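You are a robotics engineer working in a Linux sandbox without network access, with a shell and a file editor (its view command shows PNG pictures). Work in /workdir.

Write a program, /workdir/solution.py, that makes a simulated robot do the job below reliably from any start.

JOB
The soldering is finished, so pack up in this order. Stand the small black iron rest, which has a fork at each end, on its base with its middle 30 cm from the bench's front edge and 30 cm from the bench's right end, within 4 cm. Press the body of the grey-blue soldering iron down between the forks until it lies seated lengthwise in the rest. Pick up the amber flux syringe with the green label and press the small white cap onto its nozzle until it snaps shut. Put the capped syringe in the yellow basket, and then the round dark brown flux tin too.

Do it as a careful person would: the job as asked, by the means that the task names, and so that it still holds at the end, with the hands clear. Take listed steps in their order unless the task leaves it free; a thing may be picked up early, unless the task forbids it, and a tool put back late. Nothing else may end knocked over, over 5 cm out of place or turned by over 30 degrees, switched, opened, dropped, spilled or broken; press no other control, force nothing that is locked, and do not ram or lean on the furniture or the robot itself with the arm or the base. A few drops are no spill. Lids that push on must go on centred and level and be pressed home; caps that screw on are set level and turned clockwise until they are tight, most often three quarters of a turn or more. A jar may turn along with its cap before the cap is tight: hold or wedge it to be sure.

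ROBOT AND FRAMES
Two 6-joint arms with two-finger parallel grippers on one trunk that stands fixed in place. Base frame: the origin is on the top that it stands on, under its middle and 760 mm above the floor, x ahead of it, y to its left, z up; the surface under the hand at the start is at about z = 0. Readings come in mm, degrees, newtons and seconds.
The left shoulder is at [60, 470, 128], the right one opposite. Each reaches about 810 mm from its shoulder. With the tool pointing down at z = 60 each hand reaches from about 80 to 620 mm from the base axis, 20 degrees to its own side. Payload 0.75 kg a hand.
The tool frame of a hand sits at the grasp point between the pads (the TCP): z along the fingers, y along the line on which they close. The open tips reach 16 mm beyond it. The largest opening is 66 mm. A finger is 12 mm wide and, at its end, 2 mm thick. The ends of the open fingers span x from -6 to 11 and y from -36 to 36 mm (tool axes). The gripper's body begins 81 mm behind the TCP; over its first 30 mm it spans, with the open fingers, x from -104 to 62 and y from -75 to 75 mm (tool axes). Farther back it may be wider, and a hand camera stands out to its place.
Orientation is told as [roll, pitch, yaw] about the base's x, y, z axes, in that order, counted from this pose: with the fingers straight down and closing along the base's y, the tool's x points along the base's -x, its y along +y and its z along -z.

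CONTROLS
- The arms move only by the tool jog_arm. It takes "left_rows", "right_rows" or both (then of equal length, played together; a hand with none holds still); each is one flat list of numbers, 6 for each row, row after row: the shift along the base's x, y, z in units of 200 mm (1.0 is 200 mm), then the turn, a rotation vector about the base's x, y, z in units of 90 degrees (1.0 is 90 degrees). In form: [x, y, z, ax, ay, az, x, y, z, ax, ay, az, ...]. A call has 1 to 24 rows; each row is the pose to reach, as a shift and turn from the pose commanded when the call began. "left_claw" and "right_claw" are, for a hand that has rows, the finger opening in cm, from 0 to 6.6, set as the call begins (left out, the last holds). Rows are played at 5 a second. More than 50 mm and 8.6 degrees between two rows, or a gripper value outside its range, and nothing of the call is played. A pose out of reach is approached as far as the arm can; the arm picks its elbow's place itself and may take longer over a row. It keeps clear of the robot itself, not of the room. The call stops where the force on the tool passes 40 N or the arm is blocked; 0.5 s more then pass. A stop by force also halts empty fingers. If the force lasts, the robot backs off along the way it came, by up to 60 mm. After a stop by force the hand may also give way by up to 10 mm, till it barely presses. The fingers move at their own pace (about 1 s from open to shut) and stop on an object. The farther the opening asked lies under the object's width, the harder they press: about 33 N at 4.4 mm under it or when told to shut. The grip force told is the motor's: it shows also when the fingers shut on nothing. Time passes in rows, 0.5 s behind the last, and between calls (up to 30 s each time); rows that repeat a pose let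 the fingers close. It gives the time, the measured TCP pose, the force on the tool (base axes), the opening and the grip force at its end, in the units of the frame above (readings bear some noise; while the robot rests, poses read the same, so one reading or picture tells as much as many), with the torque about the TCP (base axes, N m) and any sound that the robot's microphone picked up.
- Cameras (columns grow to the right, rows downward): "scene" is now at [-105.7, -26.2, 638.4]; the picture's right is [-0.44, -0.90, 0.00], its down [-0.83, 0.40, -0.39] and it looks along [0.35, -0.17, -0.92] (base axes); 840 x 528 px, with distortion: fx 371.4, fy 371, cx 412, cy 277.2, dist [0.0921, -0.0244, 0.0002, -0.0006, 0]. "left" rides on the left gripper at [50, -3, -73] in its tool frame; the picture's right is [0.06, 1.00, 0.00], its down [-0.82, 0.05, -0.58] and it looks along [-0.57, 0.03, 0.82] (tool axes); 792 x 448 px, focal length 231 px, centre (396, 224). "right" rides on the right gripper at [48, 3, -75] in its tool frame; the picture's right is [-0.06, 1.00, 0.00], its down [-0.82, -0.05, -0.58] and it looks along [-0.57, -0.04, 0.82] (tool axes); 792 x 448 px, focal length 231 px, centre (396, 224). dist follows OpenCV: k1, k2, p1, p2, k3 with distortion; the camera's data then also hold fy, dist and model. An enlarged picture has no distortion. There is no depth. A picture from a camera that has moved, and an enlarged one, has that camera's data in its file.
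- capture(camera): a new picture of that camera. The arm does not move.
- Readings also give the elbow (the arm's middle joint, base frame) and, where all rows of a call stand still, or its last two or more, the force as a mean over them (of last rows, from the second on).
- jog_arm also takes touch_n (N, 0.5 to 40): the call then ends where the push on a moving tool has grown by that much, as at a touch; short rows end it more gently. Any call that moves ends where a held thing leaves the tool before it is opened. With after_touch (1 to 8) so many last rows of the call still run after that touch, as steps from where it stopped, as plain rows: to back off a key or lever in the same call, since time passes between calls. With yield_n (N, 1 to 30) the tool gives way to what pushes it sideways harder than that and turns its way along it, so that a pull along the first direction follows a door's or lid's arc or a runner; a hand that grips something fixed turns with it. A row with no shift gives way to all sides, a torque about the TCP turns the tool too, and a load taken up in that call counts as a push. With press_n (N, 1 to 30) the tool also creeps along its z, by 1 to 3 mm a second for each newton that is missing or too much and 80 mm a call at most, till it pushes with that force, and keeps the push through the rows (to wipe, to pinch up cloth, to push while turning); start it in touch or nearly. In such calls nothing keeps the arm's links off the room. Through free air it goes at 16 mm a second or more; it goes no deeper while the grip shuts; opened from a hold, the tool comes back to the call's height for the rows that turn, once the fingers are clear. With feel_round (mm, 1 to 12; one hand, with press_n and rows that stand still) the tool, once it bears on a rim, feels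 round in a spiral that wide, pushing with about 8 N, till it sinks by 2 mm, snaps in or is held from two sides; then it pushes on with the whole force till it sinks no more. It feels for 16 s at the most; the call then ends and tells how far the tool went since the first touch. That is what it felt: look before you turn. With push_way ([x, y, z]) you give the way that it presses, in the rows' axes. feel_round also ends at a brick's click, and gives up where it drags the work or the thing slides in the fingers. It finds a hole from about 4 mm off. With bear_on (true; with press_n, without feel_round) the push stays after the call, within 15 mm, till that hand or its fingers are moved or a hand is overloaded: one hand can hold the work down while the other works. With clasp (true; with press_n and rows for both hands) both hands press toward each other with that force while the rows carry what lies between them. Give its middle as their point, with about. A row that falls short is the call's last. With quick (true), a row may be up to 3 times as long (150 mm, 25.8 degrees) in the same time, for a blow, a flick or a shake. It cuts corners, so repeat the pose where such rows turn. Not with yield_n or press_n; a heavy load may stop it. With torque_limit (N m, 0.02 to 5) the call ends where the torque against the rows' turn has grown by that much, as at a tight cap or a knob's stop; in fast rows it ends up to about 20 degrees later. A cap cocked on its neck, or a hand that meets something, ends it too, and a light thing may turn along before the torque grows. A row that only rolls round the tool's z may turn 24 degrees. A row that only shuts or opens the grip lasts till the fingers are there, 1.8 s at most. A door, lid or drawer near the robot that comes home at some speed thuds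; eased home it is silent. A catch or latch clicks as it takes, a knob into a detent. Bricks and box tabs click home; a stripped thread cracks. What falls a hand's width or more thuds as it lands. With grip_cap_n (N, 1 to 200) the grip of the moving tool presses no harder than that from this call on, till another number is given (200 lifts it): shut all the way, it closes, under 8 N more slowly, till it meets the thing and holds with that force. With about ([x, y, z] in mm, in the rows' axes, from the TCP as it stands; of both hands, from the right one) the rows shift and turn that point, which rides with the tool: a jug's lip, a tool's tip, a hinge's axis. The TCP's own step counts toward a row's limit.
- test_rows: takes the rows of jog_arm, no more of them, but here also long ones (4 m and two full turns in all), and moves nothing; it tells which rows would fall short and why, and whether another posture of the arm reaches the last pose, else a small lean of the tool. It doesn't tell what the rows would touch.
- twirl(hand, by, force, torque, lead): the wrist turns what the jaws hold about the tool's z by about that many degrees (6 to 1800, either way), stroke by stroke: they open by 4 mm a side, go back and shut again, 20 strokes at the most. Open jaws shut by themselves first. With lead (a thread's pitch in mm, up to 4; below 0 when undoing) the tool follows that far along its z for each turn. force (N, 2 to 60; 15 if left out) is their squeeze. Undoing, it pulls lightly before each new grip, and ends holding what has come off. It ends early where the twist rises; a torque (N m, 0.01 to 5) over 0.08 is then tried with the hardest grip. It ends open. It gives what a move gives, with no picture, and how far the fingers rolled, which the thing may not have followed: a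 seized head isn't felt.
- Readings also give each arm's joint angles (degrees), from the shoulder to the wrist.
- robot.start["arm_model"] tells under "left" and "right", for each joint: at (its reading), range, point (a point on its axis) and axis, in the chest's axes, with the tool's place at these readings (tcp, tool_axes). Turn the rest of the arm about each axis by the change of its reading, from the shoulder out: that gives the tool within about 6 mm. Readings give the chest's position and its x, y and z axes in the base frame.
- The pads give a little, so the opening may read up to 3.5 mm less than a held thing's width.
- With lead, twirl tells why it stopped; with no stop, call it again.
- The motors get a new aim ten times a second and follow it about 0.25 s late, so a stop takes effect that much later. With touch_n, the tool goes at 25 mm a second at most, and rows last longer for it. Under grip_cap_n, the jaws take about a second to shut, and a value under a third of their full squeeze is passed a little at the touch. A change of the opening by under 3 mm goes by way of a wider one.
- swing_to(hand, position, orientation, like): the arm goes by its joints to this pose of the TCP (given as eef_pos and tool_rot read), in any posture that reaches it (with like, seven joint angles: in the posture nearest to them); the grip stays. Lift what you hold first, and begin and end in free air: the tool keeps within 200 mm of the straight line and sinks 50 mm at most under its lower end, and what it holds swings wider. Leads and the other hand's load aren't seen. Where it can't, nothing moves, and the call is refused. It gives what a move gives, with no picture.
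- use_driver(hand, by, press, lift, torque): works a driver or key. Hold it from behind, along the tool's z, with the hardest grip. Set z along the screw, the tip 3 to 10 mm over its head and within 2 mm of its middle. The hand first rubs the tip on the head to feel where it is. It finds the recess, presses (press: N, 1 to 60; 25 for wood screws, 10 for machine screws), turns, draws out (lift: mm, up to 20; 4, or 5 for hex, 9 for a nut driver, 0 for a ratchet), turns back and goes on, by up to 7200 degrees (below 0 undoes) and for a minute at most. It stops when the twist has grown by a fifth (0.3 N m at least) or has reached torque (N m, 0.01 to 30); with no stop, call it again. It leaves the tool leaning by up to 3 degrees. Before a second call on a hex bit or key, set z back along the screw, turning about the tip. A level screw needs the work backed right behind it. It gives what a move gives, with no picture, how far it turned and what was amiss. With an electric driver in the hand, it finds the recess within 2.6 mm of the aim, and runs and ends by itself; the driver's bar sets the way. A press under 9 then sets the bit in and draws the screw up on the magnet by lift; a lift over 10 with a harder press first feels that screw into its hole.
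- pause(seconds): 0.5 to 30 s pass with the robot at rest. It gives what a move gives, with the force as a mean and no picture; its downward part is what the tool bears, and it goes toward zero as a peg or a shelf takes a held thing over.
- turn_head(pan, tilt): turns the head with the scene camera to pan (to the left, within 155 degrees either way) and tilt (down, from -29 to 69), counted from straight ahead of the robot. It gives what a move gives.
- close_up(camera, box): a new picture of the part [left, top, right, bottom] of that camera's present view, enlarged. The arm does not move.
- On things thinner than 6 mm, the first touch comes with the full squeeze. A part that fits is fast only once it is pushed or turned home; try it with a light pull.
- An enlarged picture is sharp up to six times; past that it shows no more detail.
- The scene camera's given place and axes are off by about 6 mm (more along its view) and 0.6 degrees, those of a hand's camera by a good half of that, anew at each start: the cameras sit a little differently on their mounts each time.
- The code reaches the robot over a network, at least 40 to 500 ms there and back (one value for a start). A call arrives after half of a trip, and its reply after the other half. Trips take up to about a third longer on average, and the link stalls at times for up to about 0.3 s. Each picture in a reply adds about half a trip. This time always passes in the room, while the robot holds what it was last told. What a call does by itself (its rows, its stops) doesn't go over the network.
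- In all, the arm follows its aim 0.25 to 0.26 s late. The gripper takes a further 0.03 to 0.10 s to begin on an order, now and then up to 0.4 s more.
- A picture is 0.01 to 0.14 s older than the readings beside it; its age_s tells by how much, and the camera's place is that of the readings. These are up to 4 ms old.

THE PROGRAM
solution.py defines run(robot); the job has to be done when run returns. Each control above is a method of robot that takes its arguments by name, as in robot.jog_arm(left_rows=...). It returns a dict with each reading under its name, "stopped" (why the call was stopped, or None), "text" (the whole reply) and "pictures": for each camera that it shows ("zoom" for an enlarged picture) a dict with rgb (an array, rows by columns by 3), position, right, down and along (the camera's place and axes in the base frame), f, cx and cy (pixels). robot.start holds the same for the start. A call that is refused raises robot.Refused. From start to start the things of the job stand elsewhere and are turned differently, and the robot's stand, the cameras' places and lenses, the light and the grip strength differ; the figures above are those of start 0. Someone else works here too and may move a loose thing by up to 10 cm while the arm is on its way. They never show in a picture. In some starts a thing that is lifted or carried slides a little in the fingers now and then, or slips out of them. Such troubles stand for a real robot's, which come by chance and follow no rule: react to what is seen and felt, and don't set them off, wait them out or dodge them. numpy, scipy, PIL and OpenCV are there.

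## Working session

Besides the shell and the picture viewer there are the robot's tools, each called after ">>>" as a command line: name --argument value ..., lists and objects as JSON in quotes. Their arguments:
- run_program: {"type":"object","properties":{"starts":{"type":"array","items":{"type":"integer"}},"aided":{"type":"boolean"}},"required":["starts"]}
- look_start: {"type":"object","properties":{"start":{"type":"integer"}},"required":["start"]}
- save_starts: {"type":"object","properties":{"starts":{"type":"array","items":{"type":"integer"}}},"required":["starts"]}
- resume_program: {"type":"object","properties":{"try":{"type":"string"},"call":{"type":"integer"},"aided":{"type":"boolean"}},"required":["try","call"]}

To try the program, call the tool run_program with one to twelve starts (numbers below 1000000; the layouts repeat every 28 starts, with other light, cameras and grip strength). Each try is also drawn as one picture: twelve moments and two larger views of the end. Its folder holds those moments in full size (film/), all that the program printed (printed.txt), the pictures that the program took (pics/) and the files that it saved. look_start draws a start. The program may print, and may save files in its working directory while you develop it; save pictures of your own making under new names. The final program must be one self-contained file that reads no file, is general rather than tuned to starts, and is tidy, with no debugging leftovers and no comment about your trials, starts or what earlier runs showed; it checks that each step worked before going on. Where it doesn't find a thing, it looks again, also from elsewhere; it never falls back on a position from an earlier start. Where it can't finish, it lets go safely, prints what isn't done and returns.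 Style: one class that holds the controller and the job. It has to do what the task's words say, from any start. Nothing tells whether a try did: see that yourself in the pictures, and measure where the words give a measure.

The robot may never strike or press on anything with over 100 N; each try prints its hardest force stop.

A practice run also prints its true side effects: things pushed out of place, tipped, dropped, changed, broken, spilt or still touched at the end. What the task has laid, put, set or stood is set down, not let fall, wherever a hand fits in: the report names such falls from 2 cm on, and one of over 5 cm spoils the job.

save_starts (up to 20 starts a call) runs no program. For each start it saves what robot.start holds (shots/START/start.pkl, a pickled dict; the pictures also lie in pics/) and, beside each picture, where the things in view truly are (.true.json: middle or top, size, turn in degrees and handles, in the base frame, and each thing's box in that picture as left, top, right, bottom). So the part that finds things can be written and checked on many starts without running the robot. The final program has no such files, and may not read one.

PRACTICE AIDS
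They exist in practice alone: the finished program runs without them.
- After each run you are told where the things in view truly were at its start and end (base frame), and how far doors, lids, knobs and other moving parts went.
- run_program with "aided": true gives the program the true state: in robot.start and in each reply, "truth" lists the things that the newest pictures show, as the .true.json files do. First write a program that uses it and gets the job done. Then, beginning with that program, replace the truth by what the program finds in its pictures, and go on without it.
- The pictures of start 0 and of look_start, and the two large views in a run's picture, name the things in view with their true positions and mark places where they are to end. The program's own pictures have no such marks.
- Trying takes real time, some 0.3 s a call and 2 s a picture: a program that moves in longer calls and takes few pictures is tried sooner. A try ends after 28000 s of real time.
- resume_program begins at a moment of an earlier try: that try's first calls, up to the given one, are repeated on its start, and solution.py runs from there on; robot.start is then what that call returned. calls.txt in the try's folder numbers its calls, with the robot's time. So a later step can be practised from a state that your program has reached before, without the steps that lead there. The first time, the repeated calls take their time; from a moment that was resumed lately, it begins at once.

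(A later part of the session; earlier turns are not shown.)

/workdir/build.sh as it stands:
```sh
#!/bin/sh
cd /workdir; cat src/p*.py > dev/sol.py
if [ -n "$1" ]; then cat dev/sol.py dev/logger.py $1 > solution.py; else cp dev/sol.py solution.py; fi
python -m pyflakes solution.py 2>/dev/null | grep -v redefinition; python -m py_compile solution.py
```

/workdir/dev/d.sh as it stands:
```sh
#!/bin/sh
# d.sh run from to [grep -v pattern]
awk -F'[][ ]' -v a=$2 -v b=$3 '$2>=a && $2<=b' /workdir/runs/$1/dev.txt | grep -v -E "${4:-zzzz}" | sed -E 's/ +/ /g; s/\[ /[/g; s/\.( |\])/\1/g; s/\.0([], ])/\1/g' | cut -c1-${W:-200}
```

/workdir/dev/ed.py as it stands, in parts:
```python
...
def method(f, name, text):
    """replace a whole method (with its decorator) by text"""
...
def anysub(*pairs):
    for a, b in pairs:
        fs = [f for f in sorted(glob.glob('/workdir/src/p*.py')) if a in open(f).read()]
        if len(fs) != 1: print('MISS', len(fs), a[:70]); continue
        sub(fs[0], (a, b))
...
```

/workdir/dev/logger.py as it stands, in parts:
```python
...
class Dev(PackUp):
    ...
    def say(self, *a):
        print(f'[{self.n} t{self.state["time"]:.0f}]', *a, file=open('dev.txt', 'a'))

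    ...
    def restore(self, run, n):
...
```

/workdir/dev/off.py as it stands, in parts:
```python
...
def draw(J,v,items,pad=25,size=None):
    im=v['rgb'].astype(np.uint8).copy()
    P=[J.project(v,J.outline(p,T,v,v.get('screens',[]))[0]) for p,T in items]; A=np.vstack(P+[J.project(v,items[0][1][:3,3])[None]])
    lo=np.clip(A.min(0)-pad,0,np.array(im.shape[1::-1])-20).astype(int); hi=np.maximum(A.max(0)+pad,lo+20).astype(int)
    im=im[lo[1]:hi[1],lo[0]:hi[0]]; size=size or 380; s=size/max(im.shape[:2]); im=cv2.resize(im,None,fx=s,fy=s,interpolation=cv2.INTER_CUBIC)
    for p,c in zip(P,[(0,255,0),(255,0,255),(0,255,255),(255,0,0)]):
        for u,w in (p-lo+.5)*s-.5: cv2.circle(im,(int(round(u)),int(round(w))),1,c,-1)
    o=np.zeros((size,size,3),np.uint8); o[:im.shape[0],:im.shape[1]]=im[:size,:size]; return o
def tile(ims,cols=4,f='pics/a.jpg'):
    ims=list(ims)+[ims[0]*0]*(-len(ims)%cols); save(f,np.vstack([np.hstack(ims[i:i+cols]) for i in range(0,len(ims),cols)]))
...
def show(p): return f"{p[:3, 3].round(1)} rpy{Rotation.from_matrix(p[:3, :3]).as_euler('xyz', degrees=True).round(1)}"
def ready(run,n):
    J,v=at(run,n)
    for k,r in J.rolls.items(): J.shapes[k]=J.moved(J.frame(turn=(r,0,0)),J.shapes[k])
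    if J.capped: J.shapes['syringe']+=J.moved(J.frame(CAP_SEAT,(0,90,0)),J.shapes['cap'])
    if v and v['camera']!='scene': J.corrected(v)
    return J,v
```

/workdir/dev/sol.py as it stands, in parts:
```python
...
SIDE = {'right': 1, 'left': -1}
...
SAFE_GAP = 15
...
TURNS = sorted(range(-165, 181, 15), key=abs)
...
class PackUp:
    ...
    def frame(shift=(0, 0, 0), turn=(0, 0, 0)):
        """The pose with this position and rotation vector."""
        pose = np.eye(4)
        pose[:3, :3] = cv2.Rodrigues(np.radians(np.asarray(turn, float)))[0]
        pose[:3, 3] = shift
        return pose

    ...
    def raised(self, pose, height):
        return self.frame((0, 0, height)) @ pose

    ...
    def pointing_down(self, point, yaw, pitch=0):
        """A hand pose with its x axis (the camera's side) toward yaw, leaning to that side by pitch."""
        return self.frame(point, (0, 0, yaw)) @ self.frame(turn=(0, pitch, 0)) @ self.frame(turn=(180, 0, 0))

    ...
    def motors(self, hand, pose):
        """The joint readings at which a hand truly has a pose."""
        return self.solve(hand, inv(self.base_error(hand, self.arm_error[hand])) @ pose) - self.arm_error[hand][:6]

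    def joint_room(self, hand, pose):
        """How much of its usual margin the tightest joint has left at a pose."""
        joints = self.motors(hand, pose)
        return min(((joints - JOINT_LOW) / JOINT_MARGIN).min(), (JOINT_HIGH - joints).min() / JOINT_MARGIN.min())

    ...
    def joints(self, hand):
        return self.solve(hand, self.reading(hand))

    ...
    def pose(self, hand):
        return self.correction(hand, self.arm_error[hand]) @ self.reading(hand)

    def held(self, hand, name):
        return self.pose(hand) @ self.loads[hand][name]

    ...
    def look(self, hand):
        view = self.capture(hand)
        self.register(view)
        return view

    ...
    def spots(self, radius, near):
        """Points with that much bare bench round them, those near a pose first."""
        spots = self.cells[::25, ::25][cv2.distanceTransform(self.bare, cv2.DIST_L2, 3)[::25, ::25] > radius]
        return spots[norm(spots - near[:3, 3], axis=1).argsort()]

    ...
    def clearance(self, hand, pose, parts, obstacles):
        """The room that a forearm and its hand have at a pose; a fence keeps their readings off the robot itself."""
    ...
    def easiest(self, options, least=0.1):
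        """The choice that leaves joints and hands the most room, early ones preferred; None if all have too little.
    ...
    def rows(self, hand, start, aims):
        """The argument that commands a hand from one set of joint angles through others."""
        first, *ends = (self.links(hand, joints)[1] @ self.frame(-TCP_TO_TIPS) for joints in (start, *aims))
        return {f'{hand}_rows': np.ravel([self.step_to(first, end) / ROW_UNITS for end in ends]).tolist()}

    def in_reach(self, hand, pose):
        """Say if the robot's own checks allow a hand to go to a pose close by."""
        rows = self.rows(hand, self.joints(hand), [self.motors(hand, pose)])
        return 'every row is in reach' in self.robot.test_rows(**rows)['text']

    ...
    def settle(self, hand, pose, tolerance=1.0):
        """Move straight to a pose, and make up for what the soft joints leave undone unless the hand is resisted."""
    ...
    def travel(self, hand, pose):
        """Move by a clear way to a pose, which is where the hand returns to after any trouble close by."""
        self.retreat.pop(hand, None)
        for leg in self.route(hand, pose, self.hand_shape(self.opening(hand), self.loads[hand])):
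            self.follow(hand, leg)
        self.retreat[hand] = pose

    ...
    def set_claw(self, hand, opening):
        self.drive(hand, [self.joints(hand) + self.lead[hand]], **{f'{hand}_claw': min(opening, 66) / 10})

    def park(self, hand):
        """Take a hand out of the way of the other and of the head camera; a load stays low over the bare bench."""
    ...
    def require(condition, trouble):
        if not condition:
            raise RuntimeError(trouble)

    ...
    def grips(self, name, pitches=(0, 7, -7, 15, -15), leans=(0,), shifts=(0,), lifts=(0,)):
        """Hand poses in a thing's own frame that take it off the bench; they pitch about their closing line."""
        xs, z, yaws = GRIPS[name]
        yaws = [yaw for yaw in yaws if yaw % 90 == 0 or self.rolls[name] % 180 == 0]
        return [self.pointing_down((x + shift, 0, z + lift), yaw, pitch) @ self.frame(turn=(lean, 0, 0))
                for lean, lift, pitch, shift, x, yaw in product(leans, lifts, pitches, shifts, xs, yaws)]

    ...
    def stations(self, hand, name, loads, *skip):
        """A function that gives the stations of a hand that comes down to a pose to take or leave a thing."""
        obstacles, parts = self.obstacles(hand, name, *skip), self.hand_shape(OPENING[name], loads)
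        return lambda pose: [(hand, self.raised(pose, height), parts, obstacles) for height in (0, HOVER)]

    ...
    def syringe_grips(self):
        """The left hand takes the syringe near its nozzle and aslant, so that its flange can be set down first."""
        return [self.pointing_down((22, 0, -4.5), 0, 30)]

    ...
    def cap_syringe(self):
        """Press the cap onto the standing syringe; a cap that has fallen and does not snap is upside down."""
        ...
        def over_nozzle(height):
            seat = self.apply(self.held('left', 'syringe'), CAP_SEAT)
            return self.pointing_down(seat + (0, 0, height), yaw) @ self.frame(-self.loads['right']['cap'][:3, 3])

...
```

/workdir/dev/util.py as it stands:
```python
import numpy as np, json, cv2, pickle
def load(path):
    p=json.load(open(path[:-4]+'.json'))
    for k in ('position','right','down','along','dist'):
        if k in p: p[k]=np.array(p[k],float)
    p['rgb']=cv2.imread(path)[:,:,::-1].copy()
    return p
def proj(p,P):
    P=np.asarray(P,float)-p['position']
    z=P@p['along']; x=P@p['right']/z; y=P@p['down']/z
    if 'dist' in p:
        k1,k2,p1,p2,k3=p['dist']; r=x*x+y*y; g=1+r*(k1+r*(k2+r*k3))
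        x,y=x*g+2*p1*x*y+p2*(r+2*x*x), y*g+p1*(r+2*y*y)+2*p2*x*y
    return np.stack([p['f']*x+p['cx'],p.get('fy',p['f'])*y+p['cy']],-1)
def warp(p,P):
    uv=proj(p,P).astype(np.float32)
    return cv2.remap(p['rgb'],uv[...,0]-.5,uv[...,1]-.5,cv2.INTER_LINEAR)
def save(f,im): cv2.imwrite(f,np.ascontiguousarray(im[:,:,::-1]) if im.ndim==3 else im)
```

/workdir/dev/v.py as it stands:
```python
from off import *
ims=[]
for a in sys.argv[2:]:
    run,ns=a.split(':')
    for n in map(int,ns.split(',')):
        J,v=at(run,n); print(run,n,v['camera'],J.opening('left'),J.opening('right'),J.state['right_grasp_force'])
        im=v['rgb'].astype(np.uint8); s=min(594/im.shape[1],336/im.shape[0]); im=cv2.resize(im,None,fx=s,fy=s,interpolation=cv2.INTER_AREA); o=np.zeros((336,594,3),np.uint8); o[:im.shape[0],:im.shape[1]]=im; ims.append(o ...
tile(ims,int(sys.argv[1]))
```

View /workdir/runs/038_start157/film.png

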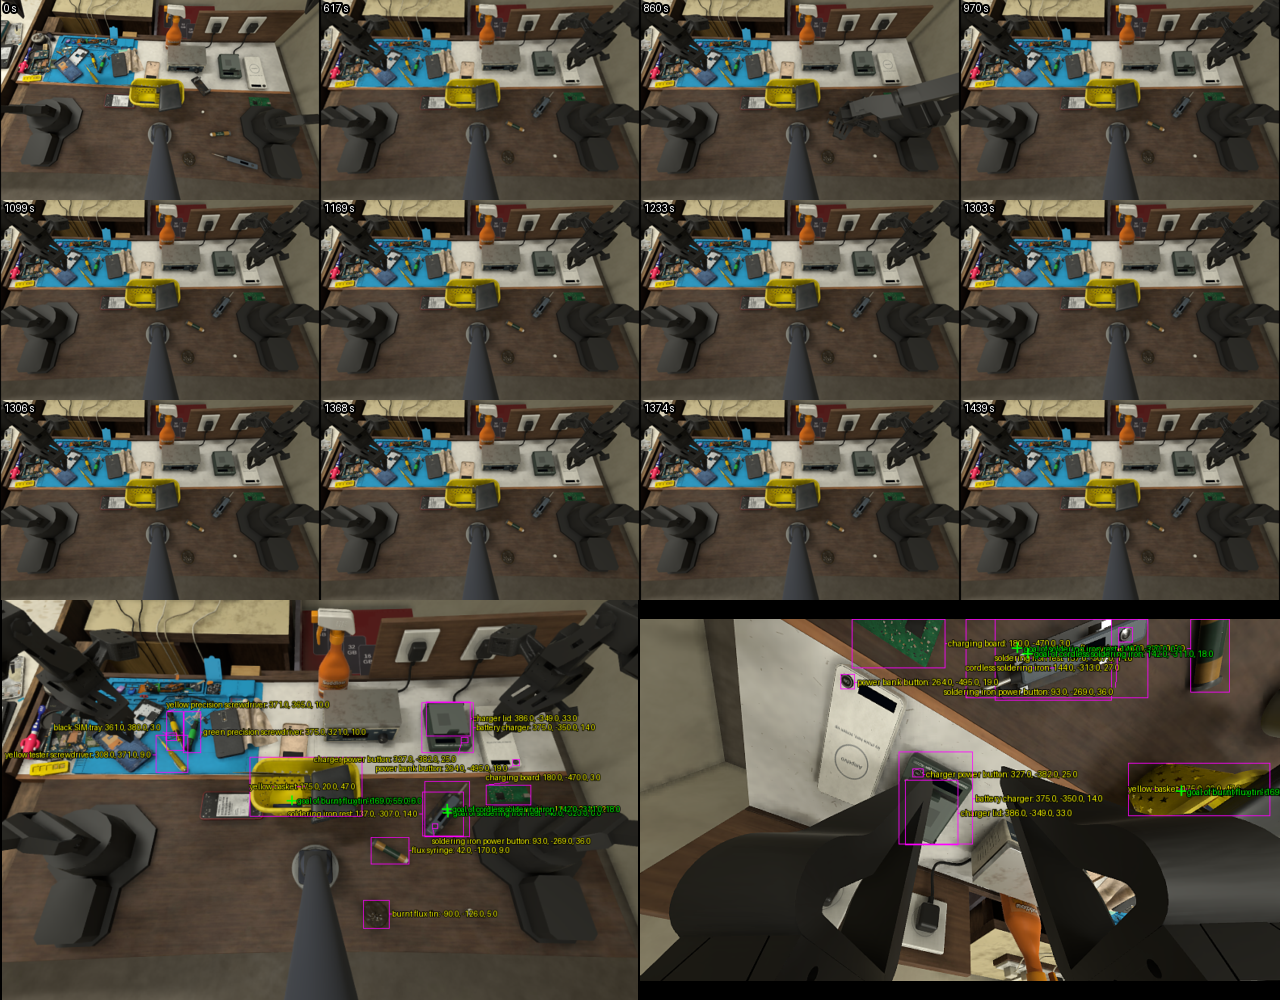

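```bash
cd /workdir; cat > dev/t97.py <<'EOF'
from off import *
def go(run,n):
    J,_=ready(run,n); J.loads={'right':{},'left':{}}; J.places.pop('syringe',None)
    own=lambda g:J.stations('right','syringe',{'syringe':inv(g)}); takers=J.stations('left','syringe',{},'right')
    G=J.grips('syringe',[0]); O=[own(g) for g in G]; lg=J.syringe_grips()[0]
    def ease(st):
        e=min(1,*(J.joint_room(h,p) for h,p,*_ in st))
        return e if e<0.1 else min(e,*(J.clearance(*s)/SAFE_GAP for s in st))
    print(run,n,'err',J.arm_error['left'].round(1))
    for spot in J.spots(50,J.frame((40,-170,0))):
        if spot[1]>170: continue
        row=[]
        for yaw in range(-180,180,15):
            goal=J.frame(spot+(0,0,12),(0,0,yaw)); e=ease(takers(goal@lg))
            if e>0.1:
                r=[ease(o(goal@g)) for o,g in zip(O,G)]
                if max(r)>0.1: row.append(f'{yaw}:{e:.1f}({r[0]:.1f},{r[1]:.1f})')
        if row: print(spot[:2],' '.join(row))
go(sys.argv[1],int(sys.argv[2]))
EOF
(python dev/t97.py 038_start157 178 > /tmp/t0.txt 2>&1 & python dev/t97.py 038_start173 110 > /tmp/t1.txt 2>&1; wait); cut -c1-200 /tmp/t0.txt /tmp/t1.txt
```

```text
038_start157 178 err [ 0.  -0.1  0.   0.1  0.4  2.6  0.9  0.4  1.   0.1 -0. ]
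[  15. -195.] 45:0.3(1.0,1.0) 60:0.3(1.0,1.0) 75:0.6(1.0,1.0)
[ -10. -170.] 30:0.4(1.0,1.0) 45:0.3(1.0,1.0) 60:0.6(1.0,1.0)
[  40. -220.] 60:0.4(1.0,1.0) 75:0.6(0.9,1.0) 90:0.7(-0.2,1.0)
[ -10. -195.] 45:0.5(1.0,1.0) 60:0.9(1.0,1.0)
[  65. -220.] 60:0.2(0.2,0.5) 75:0.2(0.6,0.6)
[  15. -220.] 60:0.4(1.0,1.0) 75:0.7(1.0,1.0)
[  90. -220.] 120:0.3(0.1,0.1)
[ -10. -220.] 60:0.4(1.0,1.0)
[ -35. -170.] 30:0.5(1.0,1.0) 45:0.8(1.0,1.0) 60:0.2(1.0,1.0)
[  40. -245.] 90:0.2(-0.1,0.4)
[ -35. -195.] 45:0.5(1.0,1.0) 60:0.3(1.0,1.0)
[ -35. -220.] 60:0.2(1.0,1.0)
[ -60. -170.] 30:0.5(0.5,0.5) 45:0.4(0.4,0.4)
[ -60. -195.] 45:0.3(1.0,1.0)
038_start173 110 err [-0.8 -0.3 -0.   3.4  0.8 -1.4  5.5  4.4  1.  -0.1  0.1]
[  15. -170.] 75:0.2(1.0,1.0)
[  40. -195.] 90:0.1(-0.2,1.0)
[  15. -195.] 45:0.4(1.0,1.0) 60:0.4(1.0,1.0) 75:0.4(1.0,1.0)
[ -10. -170.] 30:0.4(1.0,1.0) 45:0.4(1.0,1.0) 60:0.6(1.0,1.0)
[  40. -220.] 60:0.3(1.0,1.0) 75:0.6(1.0,1.0) 90:0.2(-0.2,1.0)
[ -10. -195.] 45:0.4(1.0,1.0) 60:0.7(1.0,1.0)
[  65. -220.] 60:0.2(1.0,1.0) 75:0.2(0.6,1.0) 90:0.6(-1.0,1.0)
[  15. -220.] 60:0.3(1.0,1.0) 75:0.5(1.0,1.0)
[  90. -220.] 90:0.2(-0.6,0.4) 105:0.3(0.4,0.4)
[ -10. -220.] 60:0.3(1.0,1.0)
[ -35. -170.] 30:0.4(1.0,1.0) 45:0.8(1.0,1.0)
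[ -35. -145.] 15:0.2(1.0,1.0)
[ -35. -195.] 45:0.4(1.0,1.0)
[ -60. -170.] 30:0.4(1.0,1.0)
[ -60. -145.] 15:0.2(0.3,0.3)
```

```bash
cd /workdir; grep -n "TROUBLE" runs/038_start{154,155,156,166}/dev.txt | cut -c1-150; W=170 dev/d.sh 038_start166 30 110 'slide|register|confirm True' | head -40
```

```text
runs/038_start154/dev.txt:138:[193 t414] TROUBLE the cap has not snapped on
runs/038_start155/dev.txt:46:[72 t136] TROUBLE the iron has pivoted in the fingers
runs/038_start155/dev.txt:149:[213 t459] TROUBLE the tin is not where it was
runs/038_start156/dev.txt:144:[204 t502] TROUBLE the tin is not seen in the basket
runs/038_start166/dev.txt:18:[40 t61] TROUBLE the rest is not where it was
runs/038_start166/dev.txt:46:[88 t136] TROUBLE the rest cannot be found
runs/038_start166/dev.txt:81:[143 t231] TROUBLE the right arm was stopped in row 8 (right hand): the held thing left the tool; the commanded pose is n
runs/038_start166/dev.txt:109:[179 t292] TROUBLE the right arm was stopped in row 9 (right hand): the held thing left the tool; the commanded pose is 
runs/038_start166/dev.txt:134:[212 t348] TROUBLE the right arm was stopped in row 11 (right hand): the held thing left the tool; the commanded pose is
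[32 t42] travel left [204.9 178.8 184 ] rpy[180 20 105] q [60 -19 117 6 63 -16] left [0.5 1.4 2 0.4 -0.3 -0.2]
[33 t42] yellow 2 30056 12046
[34 t47] travel left [230 360 178.2] rpy[180 0 147] q [33 -29 124 -0 85 -0] left [-0.7 -2 -2.2 -0.5 0.3 0.3]
[36 t53] travel right [100 -240 148.2] rpy[180 0 -90] q [80 -22 124 0 78 -10] left [-0.1 0.6 1.2 0.1 -0.3 0.2]
[38 t56] claw right 28 -> 27.9 0.1 at [102.2 -236.3 145.9]
[39 t61] travel right [253 -158.3 51.5] rpy[180 0 0.9] q [59 8 111 -0 61 -122] left [1.6 -0.2 0.7 0.6 -1 0.4]
[40 t61] TROUBLE the rest is not where it was
[40 t61] fit place rest q (0.07, 0.13) at [252 -124 0] moved [0 0 0 0 0 0]
[44 t73] travel right [230 -360 178.2] rpy[-180 0 -147] q [33 -29 124 0 85 -0] left [0.7 0.4 -0.5 1.2 -0.7 -0.2]
[46 t73] fit spot True basket q (4, 0.55, 0.55, 0.55) at [225 69 0]
[50 t73] fit confirm False rest q (0.19,)
[52 t73] fit spot False rest q (6, 0, 0, 0.0)
[56 t80] fit spot False rest q (15, 0.33, 0.44, 0.0)
[60 t86] fit spot False rest q (15, 0, 0.46, 0.28)
[63 t91] fit confirm False rest q (0.18,)
[65 t91] fit confirm False syringe q (0.55,)
[67 t91] fit spot True syringe q (4, 0.77, 0.77, 0.65) at [72 -216 9]
[72 t101] travel right [100 -170 180] rpy[180 0 -120] q [82 -10 107 0 83 22] left [-0.3 -1.6 1 0 0.5 0.5]
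[75 t101] fit spot False rest q (12, 0, 0.51, 0.0)
[76 t108] travel right [230 -360 178.2] rpy[-180 0 -147] q [33 -29 124 0 85 -0] left [0.6 1.4 -1.6 -0.1 -0.2 -0.1]
[77 t112] travel right [300 -170 180] rpy[180 0 -120] q [51 5 89 0 85 -9] left [-0.6 -0.3 2 -0.5 -0.1 0 ]
[79 t112] fit spot False rest q (6, 0.37, 0.42, 0.25)
[80 t118] travel right [230 -360 178.2] rpy[-180 0 -147] q [33 -29 124 0 85 -0] left [-0.5 -0.4 -0.4 0.1 0.2 -0.3]
[81 t122] travel left [100 170 180] rpy[-180 0 120] q [82 -10 107 -0 83 22] left [-0.7 1.7 0.9 -0.1 0.4 0.1]
[84 t122] fit spot False rest q (12, 0, 0.43, 0.0)
[85 t128] travel left [230 360 178.2] rpy[180 0 147] q [33 -29 124 -0 85 -0] left [-0.5 -0.7 -1.4 0.1 -0.2 -0 ]
[86 t132] travel left [300 170 180] rpy[-180 0 120] q [51 5 89 -0 85 -9] left [-2.5 0.7 2.3 0.3 0.4 -0.2]
[88 t136] travel left [230 360 178.2] rpy[180 0 147] q [33 -29 124 -0 85 -0] left [0.7 0.2 -2.3 0 -0.1 0.6]
[88 t136] TROUBLE the rest cannot be found
[92 t140] fit spot True basket q (4, 0.57, 0.57, 0.57) at [225 71 0]
[96 t140] fit spot False rest q (6, 0, 0, 0.0)
[100 t147] fit spot False rest q (15, 0, 0.49, 0.0)
[104 t152] fit spot False rest q (15, 0, 0.5, 0.29)
[107 t157] fit confirm False syringe q (0.55,)
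[109 t157] fit spot True syringe q (4, 0.78, 0.78, 0.68) at [72 -216 9]
```

```bash
cd /workdir; cat > dev/t98.py <<'EOF'
from off import *
J,_=ready('038_start157',178); print(show(J.held('right','syringe')),show(J.loads['right']['syringe']),J.rolls,J.arm_error['right'],J.arm_error['left'])
J,_=ready('038_start157',174); print(show(J.places['syringe']))
J,_=ready('038_start157',97); print(show(J.held('right','syringe')),show(J.loads['right']['syringe']),J.arm_error['left'])
EOF
python dev/t98.py; W=170 dev/d.sh 038_start166 108 142 'slide|register|confirm True' | head -40; grep -n "^1[0-9][0-9]\|^[5-6][0-9] " runs/038_start166/calls.txt | head -20 | cut -c1-150
```

```text
[  29.7 -160.5   30. ] rpy[   0.1    2.1 -118. ] [ 0.3 -0.7 -6.5] rpy[-179.5   -1.1 -178.9] {'basket': 0, 'syringe': 0, 'rest': 0, 'iron': 0, 'tin': 0, 'cap': 0} [ 0.75  0.14  0.05 -2.33  1.91 -1.92  5.31  3.78  1.3  -0.12  0.12] [ 0.01 -0.06  0.    0.07  0.42  2.62  0.88  0.41  0.98  0.12 -0.04]
[  31.6 -160.4    8. ] rpy[  -0.     1.  -116.4]
[  17.7 -264.8   26.2] rpy[-0.1  1.7 98.4] [-1.2  0.1 -2.1] rpy[-179.9   -1.4 -179.6] [ 0.23  0.09 -0.03 -0.19  0.33  2.95  1.53  1.66  1.47  0.08  0.02]
[109 t157] fit spot True syringe q (4, 0.78, 0.78, 0.68) at [72 -216 9]
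[114 t167] travel right [100 -170 180] rpy[180 0 -120] q [82 -10 107 0 83 22] left [-0.5 -0.4 -0.8 -0.2 0.1 -0 ]
[117 t167] fit spot False rest q (12, 0, 0.47, 0.0)
[118 t174] travel right [230 -360 178.2] rpy[-180 0 -147] q [33 -29 124 0 85 -0] left [-0.1 1.2 0.2 0.4 -0.1 -0.1]
[119 t177] travel right [300 -170 180] rpy[180 0 -120] q [51 5 89 0 85 -9] left [-0.9 0.1 0.6 -0.3 -0.3 0.3]
[121 t177] fit spot False rest q (6, 0.37, 0.39, 0.24)
[122 t183] travel right [230 -360 178.2] rpy[-180 0 -147] q [33 -29 124 0 85 -0] left [-0.7 -0.9 -0.8 -0.2 0.5 -0.3]
[123 t187] travel left [100 170 180] rpy[-180 0 120] q [82 -10 107 -0 83 22] left [0.3 0.8 2.3 -0.2 0.1 -0.2]
[126 t187] fit spot False rest q (12, 0, 0.36, 0.0)
[127 t194] travel left [230 360 178.2] rpy[180 0 147] q [33 -29 124 -0 85 -0] left [0.5 -1.1 -1.9 0.1 -0.1 -0 ]
[128 t197] travel left [300 170 180] rpy[-180 0 120] q [51 5 89 -0 85 -9] left [-0.7 -0.1 1.1 0.4 0.2 -0.4]
[130 t197] fit spot True rest q (6, 0.67, 0.75, 0.75) at [313 -75 0]
[131 t203] travel left [230 360 178.2] rpy[180 0 147] q [33 -29 124 -0 85 -0] left [-1.3 0.6 -1 -0.2 0.1 0.6]
[132 t205] claw right 28 -> 27.9 0 at [228.6 -360.1 178 ]
[134 t213] travel right [315.5 -109.2 51.5] rpy[-168 0 4.6] q [51 16 101 10 55 -139] left [0.6 -0.7 1 0.4 -1 0.1]
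[135 t213] fit place rest q (0.75,) at [313 -73 1] moved [0.1 1.8 0.7 0.1 0.1 -0.1]
[137 t216] fit place rest q (0.76,) at [312 -73 -0] moved [-0.6 0.7 -0.9 0.1 0.1 0.1]
[139 t221] claw right 0 -> 9.6 21.3 at [314.6 -105.7 6.2]
[141 t223] fit load rest q (18, 0.61, 0.61, 0.52) at [313 -73 21] moved [-0.5 1.3 2 6.3 -1.2 0.6]
50:50 76.5 s close_up
51:51 77.0 s capture
52:52 78.0 s close_up
53:53 80.2 s turn_head
54:54 80.4 s capture
55:55 81.9 s close_up
56:56 82.6 s close_up
57:57 85.6 s turn_head
58:58 85.8 s capture
59:59 87.7 s close_up
60:60 88.6 s close_up
61:61 91.2 s turn_head
62:62 91.3 s capture
63:63 91.7 s close_up
64:64 92.1 s capture
65:65 92.4 s close_up
66:66 92.8 s capture
67:67 95.9 s close_up
68:68 96.4 s capture
69:69 96.7 s close_up
```

```bash
cd /workdir; python dev/v.py 2 038_start166:51,54,58,78; ls pics/a.jpg
```

```text
038_start166 51 scene 66.0 27.9 0.1
038_start166 54 scene 66.0 27.9 0.1
038_start166 58 scene 66.0 27.9 0.0
038_start166 78 right 66.0 27.9 0.2
pics/a.jpg
```

View /workdir/pics/a.jpg

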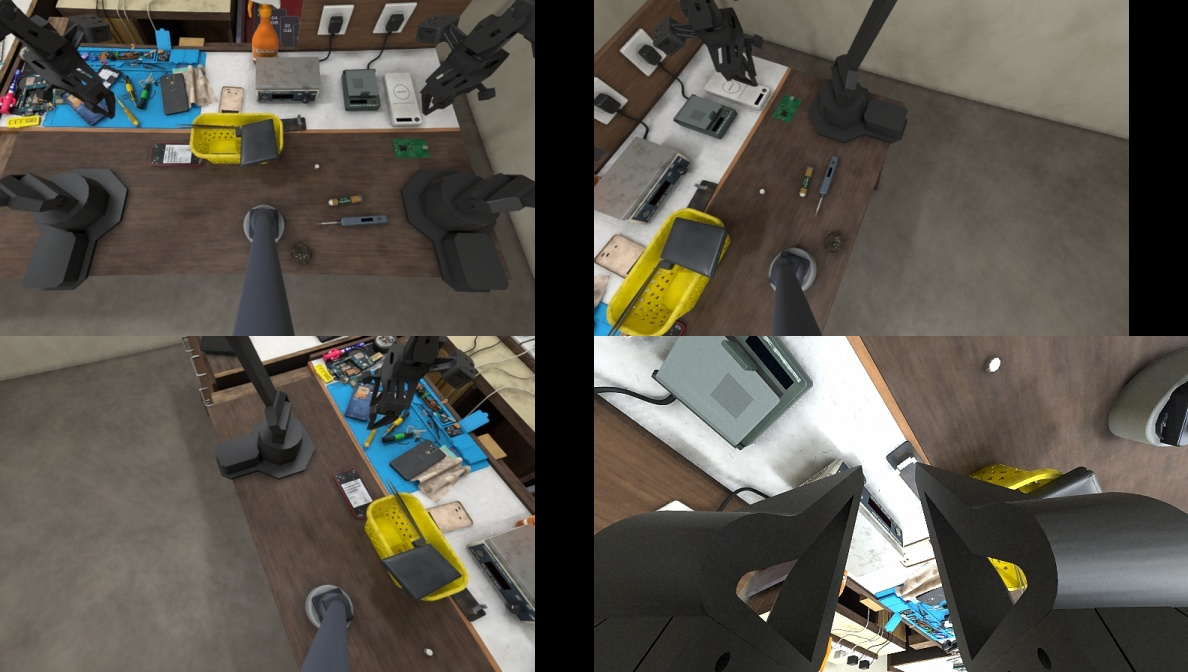

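```bash
cd /workdir; cat > dev/t98.py <<'EOF'
from off import *
ims=[]
for n in (157,169,174):
    J,v=ready('038_start157',n); p=J.places['syringe']; ims.append(draw(J,v,[(J.shapes['syringe'][:4],p),(J.shapes['syringe'][4:],p)]))
tile(ims,3)
EOF
python dev/t98.py
```

```text
(no output)
```

View /workdir/pics/a.jpg

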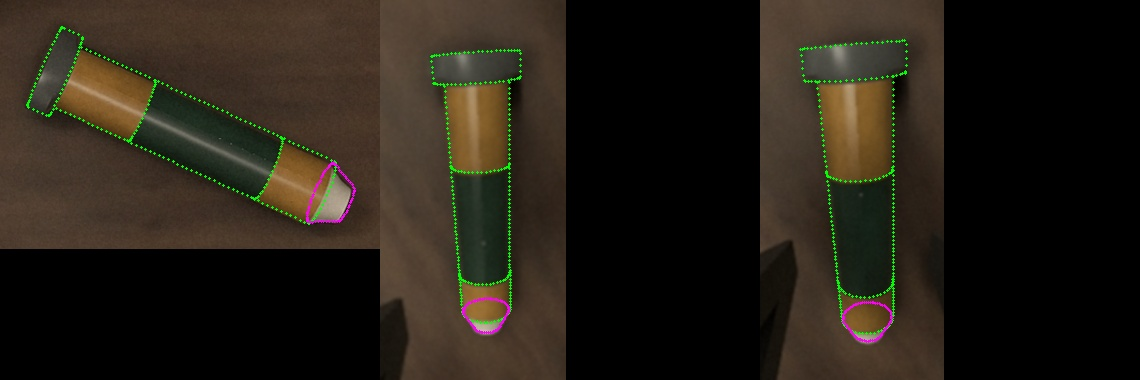

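```bash
cd /workdir; W=150 dev/d.sh 038_start173 125 215 'slide|register|confirm True|fit' | head -30; echo; W=170 dev/d.sh 038_start154 135 193 'register|confirm True' | head -70
```

```text
[126 t245] claw right 0 -> 19.2 33.2 at [-79.2 -320.2 2.7]
[134 t267] travel right [146.1 -330.6 52.3] rpy[-179.5 15.4 133.6] q [74 -23 147 -14 66 128] left [-0.1 -0.3 -0.2 -0.1 0.1 0 ]
[142 t283] claw right 33 -> 33.1 0.1 at [147.8 -333.1 22.9]
[146 t288] claw right 36 -> 36.1 0.2 at [147.7 -331 68.8]
[148 t296] travel right [20.3 -266.5 48.5] rpy[180 0 -81.2] q [101 -19 142 0 56 2] left [-0.3 1.2 1.1 1.4 -0.8 0.8]
[154 t305] claw right 0 -> 15.8 33.5 at [19 -266 3.6]
[158 t317] travel right [40.4 -219.9 28.3] rpy[-179.9 2.1 -96.5] q [95 -9 138 -1 49 12] left [0.2 -0.4 0.2 -0 0.1 -0.1]
[164 t329] claw right 36 -> 35.7 0.1 at [39.7 -220.7 5 ]
[167 t336] travel right [230 -360 178.2] rpy[-180 0 -147] q [33 -29 124 0 85 -0] left [-0.6 0 0.5 0.1 -0.1 -0.2]
[168 t337] claw right 33 -> 32.7 0 at [231.1 -360.4 178.1]
[169 t341] travel right [119.5 -200.8 47.5] rpy[180 0 180] q [77 -6 130 0 56 77] left [0.9 0.3 1.3 0.8 0.2 -0.1]
[174 t348] claw right 0 -> 11.4 33.1 at [119.8 -201.7 1.3]
[182 t370] travel right [-110 -345 26] rpy[-180 0 120] q [144 -16 145 -0 51 -156] left [1.1 -0.3 0.1 -0.1 -0.1 -0.5]
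[183 t372] claw left 36 -> 35.9 0.1 at [234 358.6 178.2]
[186 t383] travel left [42.7 -199.3 48.7] rpy[-179.8 30.6 83.5] q [90 49 49 4 51 -8] left [-1 -1.4 2.1 -0.1 0 -0.3]
[193 t394] claw left 0 -> 15.8 32.7 at [43.9 -202.4 4.3]
[200 t424] travel left [-113 -171.6 85.7] rpy[178.7 -59.9 -149.4] q [91 48 59 65 56 89] left [0.3 -0.9 -0.8 -0.1 -0.1 -0.3]
[210 t451] travel right [-111.4 -168.8 118.1] rpy[-180 0 -150.9] q [119 0 108 0 72 90] left [0.8 -0.7 0.5 1.2 0 -0.6]

[135 t260] fit load syringe q (18, 0.7, 0.73, 0.62) at [120 -221 33] moved [-0.8 -1.7 -0.2 -0.6 -0.2 0.8]
[140 t286] travel left [88 -221.8 88.5] rpy[-178.5 -60.6 -121.1] q [77 46 64 68 40 93] left [1.1 -0 0.8 -0.3 0.2 0.2]
[141 t286] fit load syringe q (18, 0.68, 0.7, 0.62) at [87 -221 61] moved [-1.2 -1 -3.4 -2.8 0.6 -0.7]
[142 t291] slide left [2.7 -0.2 -10.4] left [-1.2 -0.6 0.4 0.3 0.2 -0 ] F [-4, 18.6, 1.5] 
[143 t293] slide left [-1.2 -0.6 -8.6] left [-1.2 1.3 -1.5 0.3 -0.4 -0.4] F [-1.7, 13.5, 2.8] 
[149 t312] travel right [91.3 -221.3 117.9] rpy[180 0 -119.4] q [83 -17 126 0 71 22] left [0.6 -0.5 0.8 0 -0 -0 ]
[151 t315] slide right [0.7 0.3 -17.5] left [1.2 -1.3 -1.8 -0.2 -0.2 0.2] F [-1.7, 0.3, 6.4] 
[152 t317] slide right [1.2 -1.3 -1.8] left [-1 0 1.3 -0.2 0.3 -0.3] F [-0.1, 1.3, 6.9] 
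[156 t317] fit over nozzle syringe q (0.67,) at [92 -221 45] moved [0.7 1.5 1.5 0.1 -0.1 0 ]
[156 t317] fit over nozzle cap q (0.77, 0.77, 0.79) at [92 -223 103] moved [-0.8 -1.6 2.5 0 0 0 ]
[157 t321] slide right [0.7 2.8 -5.3] left [-0.3 -0.6 -0.1 -0.3 -0 -0.3] F [-1.2, -3.7, 3.4] 
[158 t322] jog_arm TEXT ['right hand out of reach, approached as far as the arm can: row 4 (row 4: the arm would meet the other arm; short by 3 mm and 0 degrees)'] None
[158 t322] slide right [-0.4 -0.6 -4.5] left [-0.2 0.4 -2.3 -0.3 0 -0.3] F [0, 2.6, 7.1] 
[159 t335] jog_arm TEXT ["right hand out of reach, approached as far as the arm can: row 1, 2, 3, 4, 5, 6 (row 1: the arm would meet the robot's body; short by 0 mm and 0
[161 t339] slide right [-0.6 -0.2 6 ] left [-0.9 -3.9 -3.2 -0.4 0.1 0.1] F [-1.7, 1.5, -8.3] 
[162 t341] slide right [-0.9 -3.9 -3.2] left [0.2 -0.2 -0.9 -0.3 0.1 0.1] F [1.6, 14.3, 1.7] 
[166 t341] fit over nozzle syringe q (0.66,) at [93 -221 44] moved [-0.1 -0.2 0.5 -0.1 0.1 0 ]
[166 t341] fit over nozzle cap q (0.75, 0.78, 0.85) at [92 -220 103] moved [0.1 0.1 0.2 0 0 0 ]
[167 t345] slide right [0.4 -0.3 -6.8] left [-0 -0.3 -1.9 -0.3 0.2 0.1] F [0.1, 0.8, 7] 
[168 t347] slide right [-0 -0.3 -1.9] left [0.1 0.4 -0.4 -0.2 0.1 0.1] F [-0.2, 0.6, 6.2] 
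[169 t348] jog_arm TEXT ['right hand out of reach, approached as far as the arm can: row 2 (row 2: the arm would meet the other arm; short by 3 mm and 0 degrees)'] None
[169 t348] slide right [-0.1 0.5 -4.4] left [-0.1 0.7 -4.1 -0.2 0.1 0.1] F [0.1, 1, 5.7] 
[170 t360] jog_arm TEXT ["right hand out of reach, approached as far as the arm can: row 1, 2, 3, 4, 5, 6 (row 1: the arm would meet the robot's body; short by 0 mm and 0
[172 t364] slide right [-0.3 -0.2 6 ] left [-0.5 -3.9 -2.3 -0.7 -0.1 -0.2] F [-1.4, 0.9, -10] 
[173 t366] slide right [-0.5 -3.9 -2.3] left [-0.5 -0.5 -2.3 0 -0 -0.1] F [0.7, 11, 0.5] 
[174 t368] slide right [-0.5 -0.5 -2.3] left [0.2 0.8 0 0.2 -0.1 0.3] F [1.4, 8.8, 2.8] 
[178 t368] fit over nozzle syringe q (0.66,) at [92 -221 44] moved [-0 0 -0.1 0.2 -0.1 -0 ]
[178 t368] fit over nozzle cap q (0.76, 0.79, 0.81) at [92 -221 103] moved [-0.4 -0.3 -0.1 0 0 0 ]
[179 t372] slide right [0.9 0.8 -5.2] left [0.4 1 0.2 0.1 0 0.4] F [0.3, 1.4, 6.2] 
[180 t374] jog_arm TEXT ['right hand out of reach, approached as far as the arm can: row 6 (row 6: the arm would meet the other arm; short by 3 mm and 0 degrees)'] None
[180 t374] slide right [-0.1 0.8 -4 ] left [-0.1 0.8 -3.5 0.1 0.1 0.1] F [0, 1.4, 6.4] 
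[181 t386] jog_arm TEXT ["right hand out of reach, approached as far as the arm can: row 1, 2, 3, 4, 5, 6 (row 1: the arm would meet the robot's body; short by 0 mm and 0
[183 t390] slide right [0 -0.2 6.8] left [-0.9 -3.2 -3.5 -0.4 0 -0.2] F [0.1, 1.8, -9.6] 
[184 t392] slide right [-0.9 -3.2 -3.5] left [-1.8 -0.5 -0.3 -0.4 0.4 -0.2] F [2.4, 13.5, 2.1] 
[188 t392] fit over nozzle syringe q (0.64,) at [92 -221 46] moved [-0.2 0 1.3 -0.1 0 -0 ]
[188 t392] fit over nozzle cap q (0.75, 0.78, 0.84) at [94 -220 105] moved [0.1 0.2 1 0 0 0 ]
[189 t396] slide right [-1.7 -0.6 -6.4] left [-0.4 -2.5 -0.8 -0.6 -0 0.4] F [0.6, 0.1, 6.3] 
[190 t398] slide right [-0.4 -2.5 -0.8] left [-0.2 1 0.6 0.3 -0.1 0 ] F [0, 5.7, 4.3] 
[191 t400] slide right [-0.3 1 -3.5] left [-0 1.1 -3.1 0.3 -0.1 -0.1] F [1, 0.8, 4.6] 
[192 t412] jog_arm TEXT ["right hand out of reach, approached as far as the arm can: row 1, 2, 3, 4, 5, 6 (row 1: the arm would meet the robot's body; short by 0 mm and 0
[193 t414] TROUBLE the cap has not snapped on
```

```bash
cd /workdir; grep -c test_rows runs/038_*/calls.txt; grep -n test_rows runs/038_start154/calls.txt; grep -l "meet the other arm" runs/0[23]*/dev.txt; W=260 dev/d.sh 038_start154 159 159; W=170 dev/d.sh 038_start154 265 292 'register|confirm True' | head -40
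```

```text
runs/038_start152/calls.txt:1
runs/038_start153/calls.txt:1
runs/038_start154/calls.txt:2
runs/038_start155/calls.txt:1
runs/038_start156/calls.txt:1
runs/038_start157/calls.txt:0
runs/038_start158/calls.txt:1
runs/038_start159/calls.txt:1
runs/038_start160/calls.txt:1
runs/038_start166/calls.txt:1
runs/038_start173/calls.txt:1
runs/038_start179/calls.txt:1
151:151 312.7 s test_rows
279:279 617.7 s test_rows
runs/025_start79/dev.txt
runs/038_start154/dev.txt
[159 t335] jog_arm TEXT ["right hand out of reach, approached as far as the arm can: row 1, 2, 3, 4, 5, 6 (row 1: the arm would meet the robot's body; short by 0 mm and 0 degrees)"] None
[269 t599] travel left [61.2 -198.2 89.5] rpy[-178.4 -60.3 -136.3] q [76 48 60 66 54 88] left [0.3 -1 1.8 -0.2 -0.1 0 ]
[270 t599] fit load syringe q (18, 0.65, 0.71, 0.62) at [64 -194 61] moved [-0.5 0.2 -2.1 -0.5 -0.6 -0.8]
[271 t604] slide left [1.5 -1.1 -10.2] left [0.5 -0.4 0.4 -0.1 -0.1 0.1] F [0.2, -0.4, 4] 
[272 t606] slide left [0.5 -0.4 -8.6] left [0.3 0.4 -0.3 -0.1 -0.1 0 ] F [0.5, 0.2, 3.6] 
[276 t617] travel right [65.4 -195.8 118.8] rpy[180 0 -134.4] q [88 -13 122 0 71 43] left [0 -0.6 -0.4 -0.2 0.4 0.6]
[278 t620] slide right [1.2 -0.9 -19.1] left [0.2 -0.2 0.3 0.1 0.1 -0 ] F [-1.2, 1.7, 6.7] 
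[282 t620] fit over nozzle syringe q (0.71,) at [66 -195 45] moved [1.3 0.5 1.5 0 -0 -0 ]
[282 t620] fit over nozzle cap q (0.75, 0.82, 0.88) at [65 -196 105] moved [-0.5 -1.5 3.1 0 0 0 ]
[283 t624] slide right [1.4 1.3 -7 ] left [0.5 0.3 0.4 0.2 0.1 -0.3] F [-0.4, 2, 6.9] 
[284 t626] slide right [0 0.2 -3.7] left [-0.6 -0.4 -1.2 -0.3 -0.2 0.2] F [-0.4, 2.6, 10.3] 
[285 t628] jog_arm TEXT ['the right tool went since the first touch: [0, -0.2, -1.5]', 'heard: snap', 'stopped in row 6 (right hand): it sank and bears again, or is held 
[286 t629] claw right 33 -> 33.5 0 at [67 -193.3 87.5]
[287 t632] slide right [0 0 45] left [-0.9 -1.6 0.4 0.2 0.1 0.1] F [-0.6, -0.6, -8.4] 
[290 t640] travel right [230 -360 178.2] rpy[-180 0 -147] q [33 -29 124 0 85 -0] left [-0.7 -0.2 -1.1 0.1 0 0 ]
[290 t640] deepest syringe 317 -30 [246.7 101.8 72.9] rpy[-168 -20 -165] [267.3 105.6 57.8]
```

```bash
cd /workdir; cat > dev/x.py <<'EOF'
from ed import *
anysub(("""                     for spot in self.spots(50, self.pose(hand)) for turn in TURNS[:13])
            goal = self.easiest(""","""                     for turns in (TURNS[:13], TURNS[13:]) for spot in self.spots(50, self.pose(hand)) for turn in turns)
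            goal = self.easiest("""),
("rows = self.rows(hand, self.joints(hand), [self.motors(hand, pose)])","rows = self.rows(hand, self.joints(hand) + self.lead[hand], [self.motors(hand, pose)])"),
("""        home = over_nozzle(-7)
        yaw -= next((turn for turn in TURNS[:9] if self.in_reach('right', home @ self.frame(turn=(0, 0, turn)))), 0)
        self.settle('right', over_nozzle(30), 5)
        self.cap_sound = None
        for _ in range(2 if self.cap_fell else 4):
""","""        self.cap_sound = None
        for depth in (7, 12) if self.cap_fell else (7, 12, 12, 12):
            home = over_nozzle(-depth)
            yaw -= next((turn for turn in TURNS[:9] if self.in_reach('right', home @ self.frame(turn=(0, 0, turn)))), 0)
"""))
method('src/p3.py','seek','''
    def seek(self, name):
        """Look from the empty hands, round the mast and the basket, for a thing that the head has not found."""
        basket = self.places['basket'][0, 3]
        for hand, (x, turn) in product(SIDE, ((100, 60), (basket - 80, 0), (basket + 90, 0))):
            if name not in self.places and not self.loads[hand]:
                self.set_claw(hand, FULL_OPENING)
                self.travel(hand, self.pointing_down((x, -170 * SIDE[hand], 180), 180 + turn * SIDE[hand]))
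                self.spot(name, self.look(hand))
                self.park(hand)
        self.require(name in self.places, f'the {name} cannot be found')
''')
anysub(("min(opening, 66) / 10})","min(opening, FULL_OPENING) / 10})"),("self.set_claw('left', 66)","self.set_claw('left', FULL_OPENING)"),
("OPENING = {'rest': 28, 'iron': 33, 'syringe': 36, 'cap': 33, 'tin': 66}\n","FULL_OPENING = 66\nOPENING = {'rest': 28, 'iron': 33, 'syringe': 36, 'cap': 33, 'tin': FULL_OPENING}\n"))
EOF
python dev/x.py; awk 'length>120' src/*.py; cat dev/e23.py; sed -n 146,152p runs/038_start154/calls.txt;  sed -n 68,73p runs/038_start166/calls.txt
```

```text
                     for turns in (TURNS[:13], TURNS[13:]) for spot in self.spots(50, self.pose(hand)) for turn in turns)


def main(J):
    J.restore('036_start145', 136)
    v = J.capture('scene')
    J.close_up(v, (100, -320, 100), 200)
    J.capture('right')
    J.capture('left')
146 302.3 s jog_arm
147 306.0 s jog_arm
148 309.8 s jog_arm
149 311.6 s jog_arm
150 311.8 s capture
151 312.7 s test_rows
152 314.7 s jog_arm
68 96.4 s capture
69 96.7 s close_up
70 97.1 s capture
71 97.4 s close_up
72 101.3 s jog_arm
73 101.5 s capture
```

```bash
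cd /workdir; cat > dev/x.py <<'EOF'
from ed import *
anysub(("""            sink = 0 if name == 'cap' else 2
""","""            spots, sink = self.spots(50, self.pose(hand)), 0 if name == 'cap' else 2
"""),("for spot in self.spots(50, self.pose(hand)) for turn in turns)","for spot in spots for turn in turns)"))
EOF
python dev/x.py; cat > dev/e24.py <<'EOF'


def main(J):
    J.restore('038_start154', 149)
    for m in ('make_handy', 'stand_cap', 'take', 'park'):
        setattr(J, m, lambda *a: None)
    J.stand_syringe = lambda: -119.4
    test = J.in_reach

    def in_reach(hand, pose):
        r = test(hand, pose)
        J.say('in_reach', show(pose), r, [int(test(hand, J.raised(pose, h))) for h in (12, 8, 4, -4, -8, -12)])
        return r
    J.in_reach = in_reach
    J.cap_syringe()
EOF
./build.sh dev/e24.py
```

```text
(no output)
```

>>> resume_program --try "038_start154" --call 149

```text
start 154: the program ran to its end; ended at 374 s after 48 calls; force stops 0; side effects: flux syringe is still touched; picture: runs/039_start154/film.png
truly, at the start (base frame, mm): soldering iron rest middle [343.0, -214.0, 14.0], turned -179.0 degrees; cordless soldering iron middle [80.0, -343.0, 9.0], turned -172.0 degrees; iron rest top [337.0, -214.0, 18.0], turned -179.0 degrees; flux syringe middle [121.0, -216.0, 9.0], turned -81.0 degrees; yellow basket middle [275.0, 70.0, 47.0], turned -90.0 degrees; burnt flux tin middle [100.0, 39.0, 5.0], turned -4.0 degrees; power bank button middle [364.0, -445.0, 19.0], slid to -0.0 (shut 0.0, open 2.0); yellow tester screwdriver middle [408.0, 421.0, 9.0], turned 40.0 degrees; charger power button middle [427.0, -332.0, 25.0], slid to -0.0 (shut 0.0, open 2.0); blue rear housing middle [426.0, 540.0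, 10.0], turned 48.0 degrees; black SIM tray middle [461.0, 430.0, 3.0], turned 118.0 degrees; yellow precision screwdriver middle [471.0, 415.0, 10.0], turned -156.0 degrees; charging board middle [280.0, -420.0, 3.0], turned -90.0 degrees; green precision screwdriver middle [475.0, 371.0, 10.0], turned -6.0 degrees; black and silver mid-frame middle [500.0, 519.0, 5.0], turned -26.0 degrees; wireless power bank middle [445.0, -420.0, 9.0], turned -90.0 degrees
truly, at the end (base frame, mm): soldering iron rest middle [234.0, -272.0, 14.0], turned -164.0 degrees; cordless soldering iron middle [226.0, -276.0, 27.0], turned -164.0 degrees; iron rest top [229.0, -274.0, 18.0], turned -164.0 degrees; flux syringe middle [92.0, -219.0, 43.0], turned -118.0 degrees; yellow basket middle [275.0, 70.0, 47.0], turned -90.0 degrees; burnt flux tin middle [100.0, 39.0, 5.0], turned -4.0 degrees; syringe cap middle [93.0, -219.0, 93.0], turned 166.0 degrees; soldering iron power button middle [291.0, -257.0, 36.0], slid to -0.0 (shut 0.0, open 2.0); black wallet middle [246.0, 17.0, 104.0], turned -84.0 degrees; charging board middle [280.0, -420.0, 3.0], turned -90.0 degrees; swab carton middle [282.0, 60.0, 49.0], turned -93.0 degrees; dark rubber block middle [276.0, 66.0, 101.0], turned -87.0 degrees; hot plate dial middle [435.0, -128.0, 28.0], turned to -50.0 degrees (shut -50.0, open 50.0); charger power button middle [427.0, -332.0, 25.0], slid to -0.0 (shut 0.0, open 2.0); battery charger middle [475.0, -300.0, 14.0], turned -90.0 degrees; long tweezers middle [294.0, 146.0, 98.0], turned -92.0 degrees
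truly, parts that move: power bank button slides from 0 (shut) to 2 (open) mm: -0 at the start, -0 to -0 on the way, -0 at the end; charger power button slides from 0 (shut) to 2 (open) mm: -0 at the start, -0 to -0 on the way, -0 at the end; charger lid turns from 0 (shut) to 105 (open) degrees: -0 at the start, -0 to -0 on the way, -0 at the end; soldering iron power button slides from 0 (shut) to 2 (open) mm: -0 at the start, -0 to -0 on the way, -0 at the end; hot plate dial turns from -50 (shut) to 50 (open) degrees: -50 at the start, -50 to -50 on the way, -50 at the end
```

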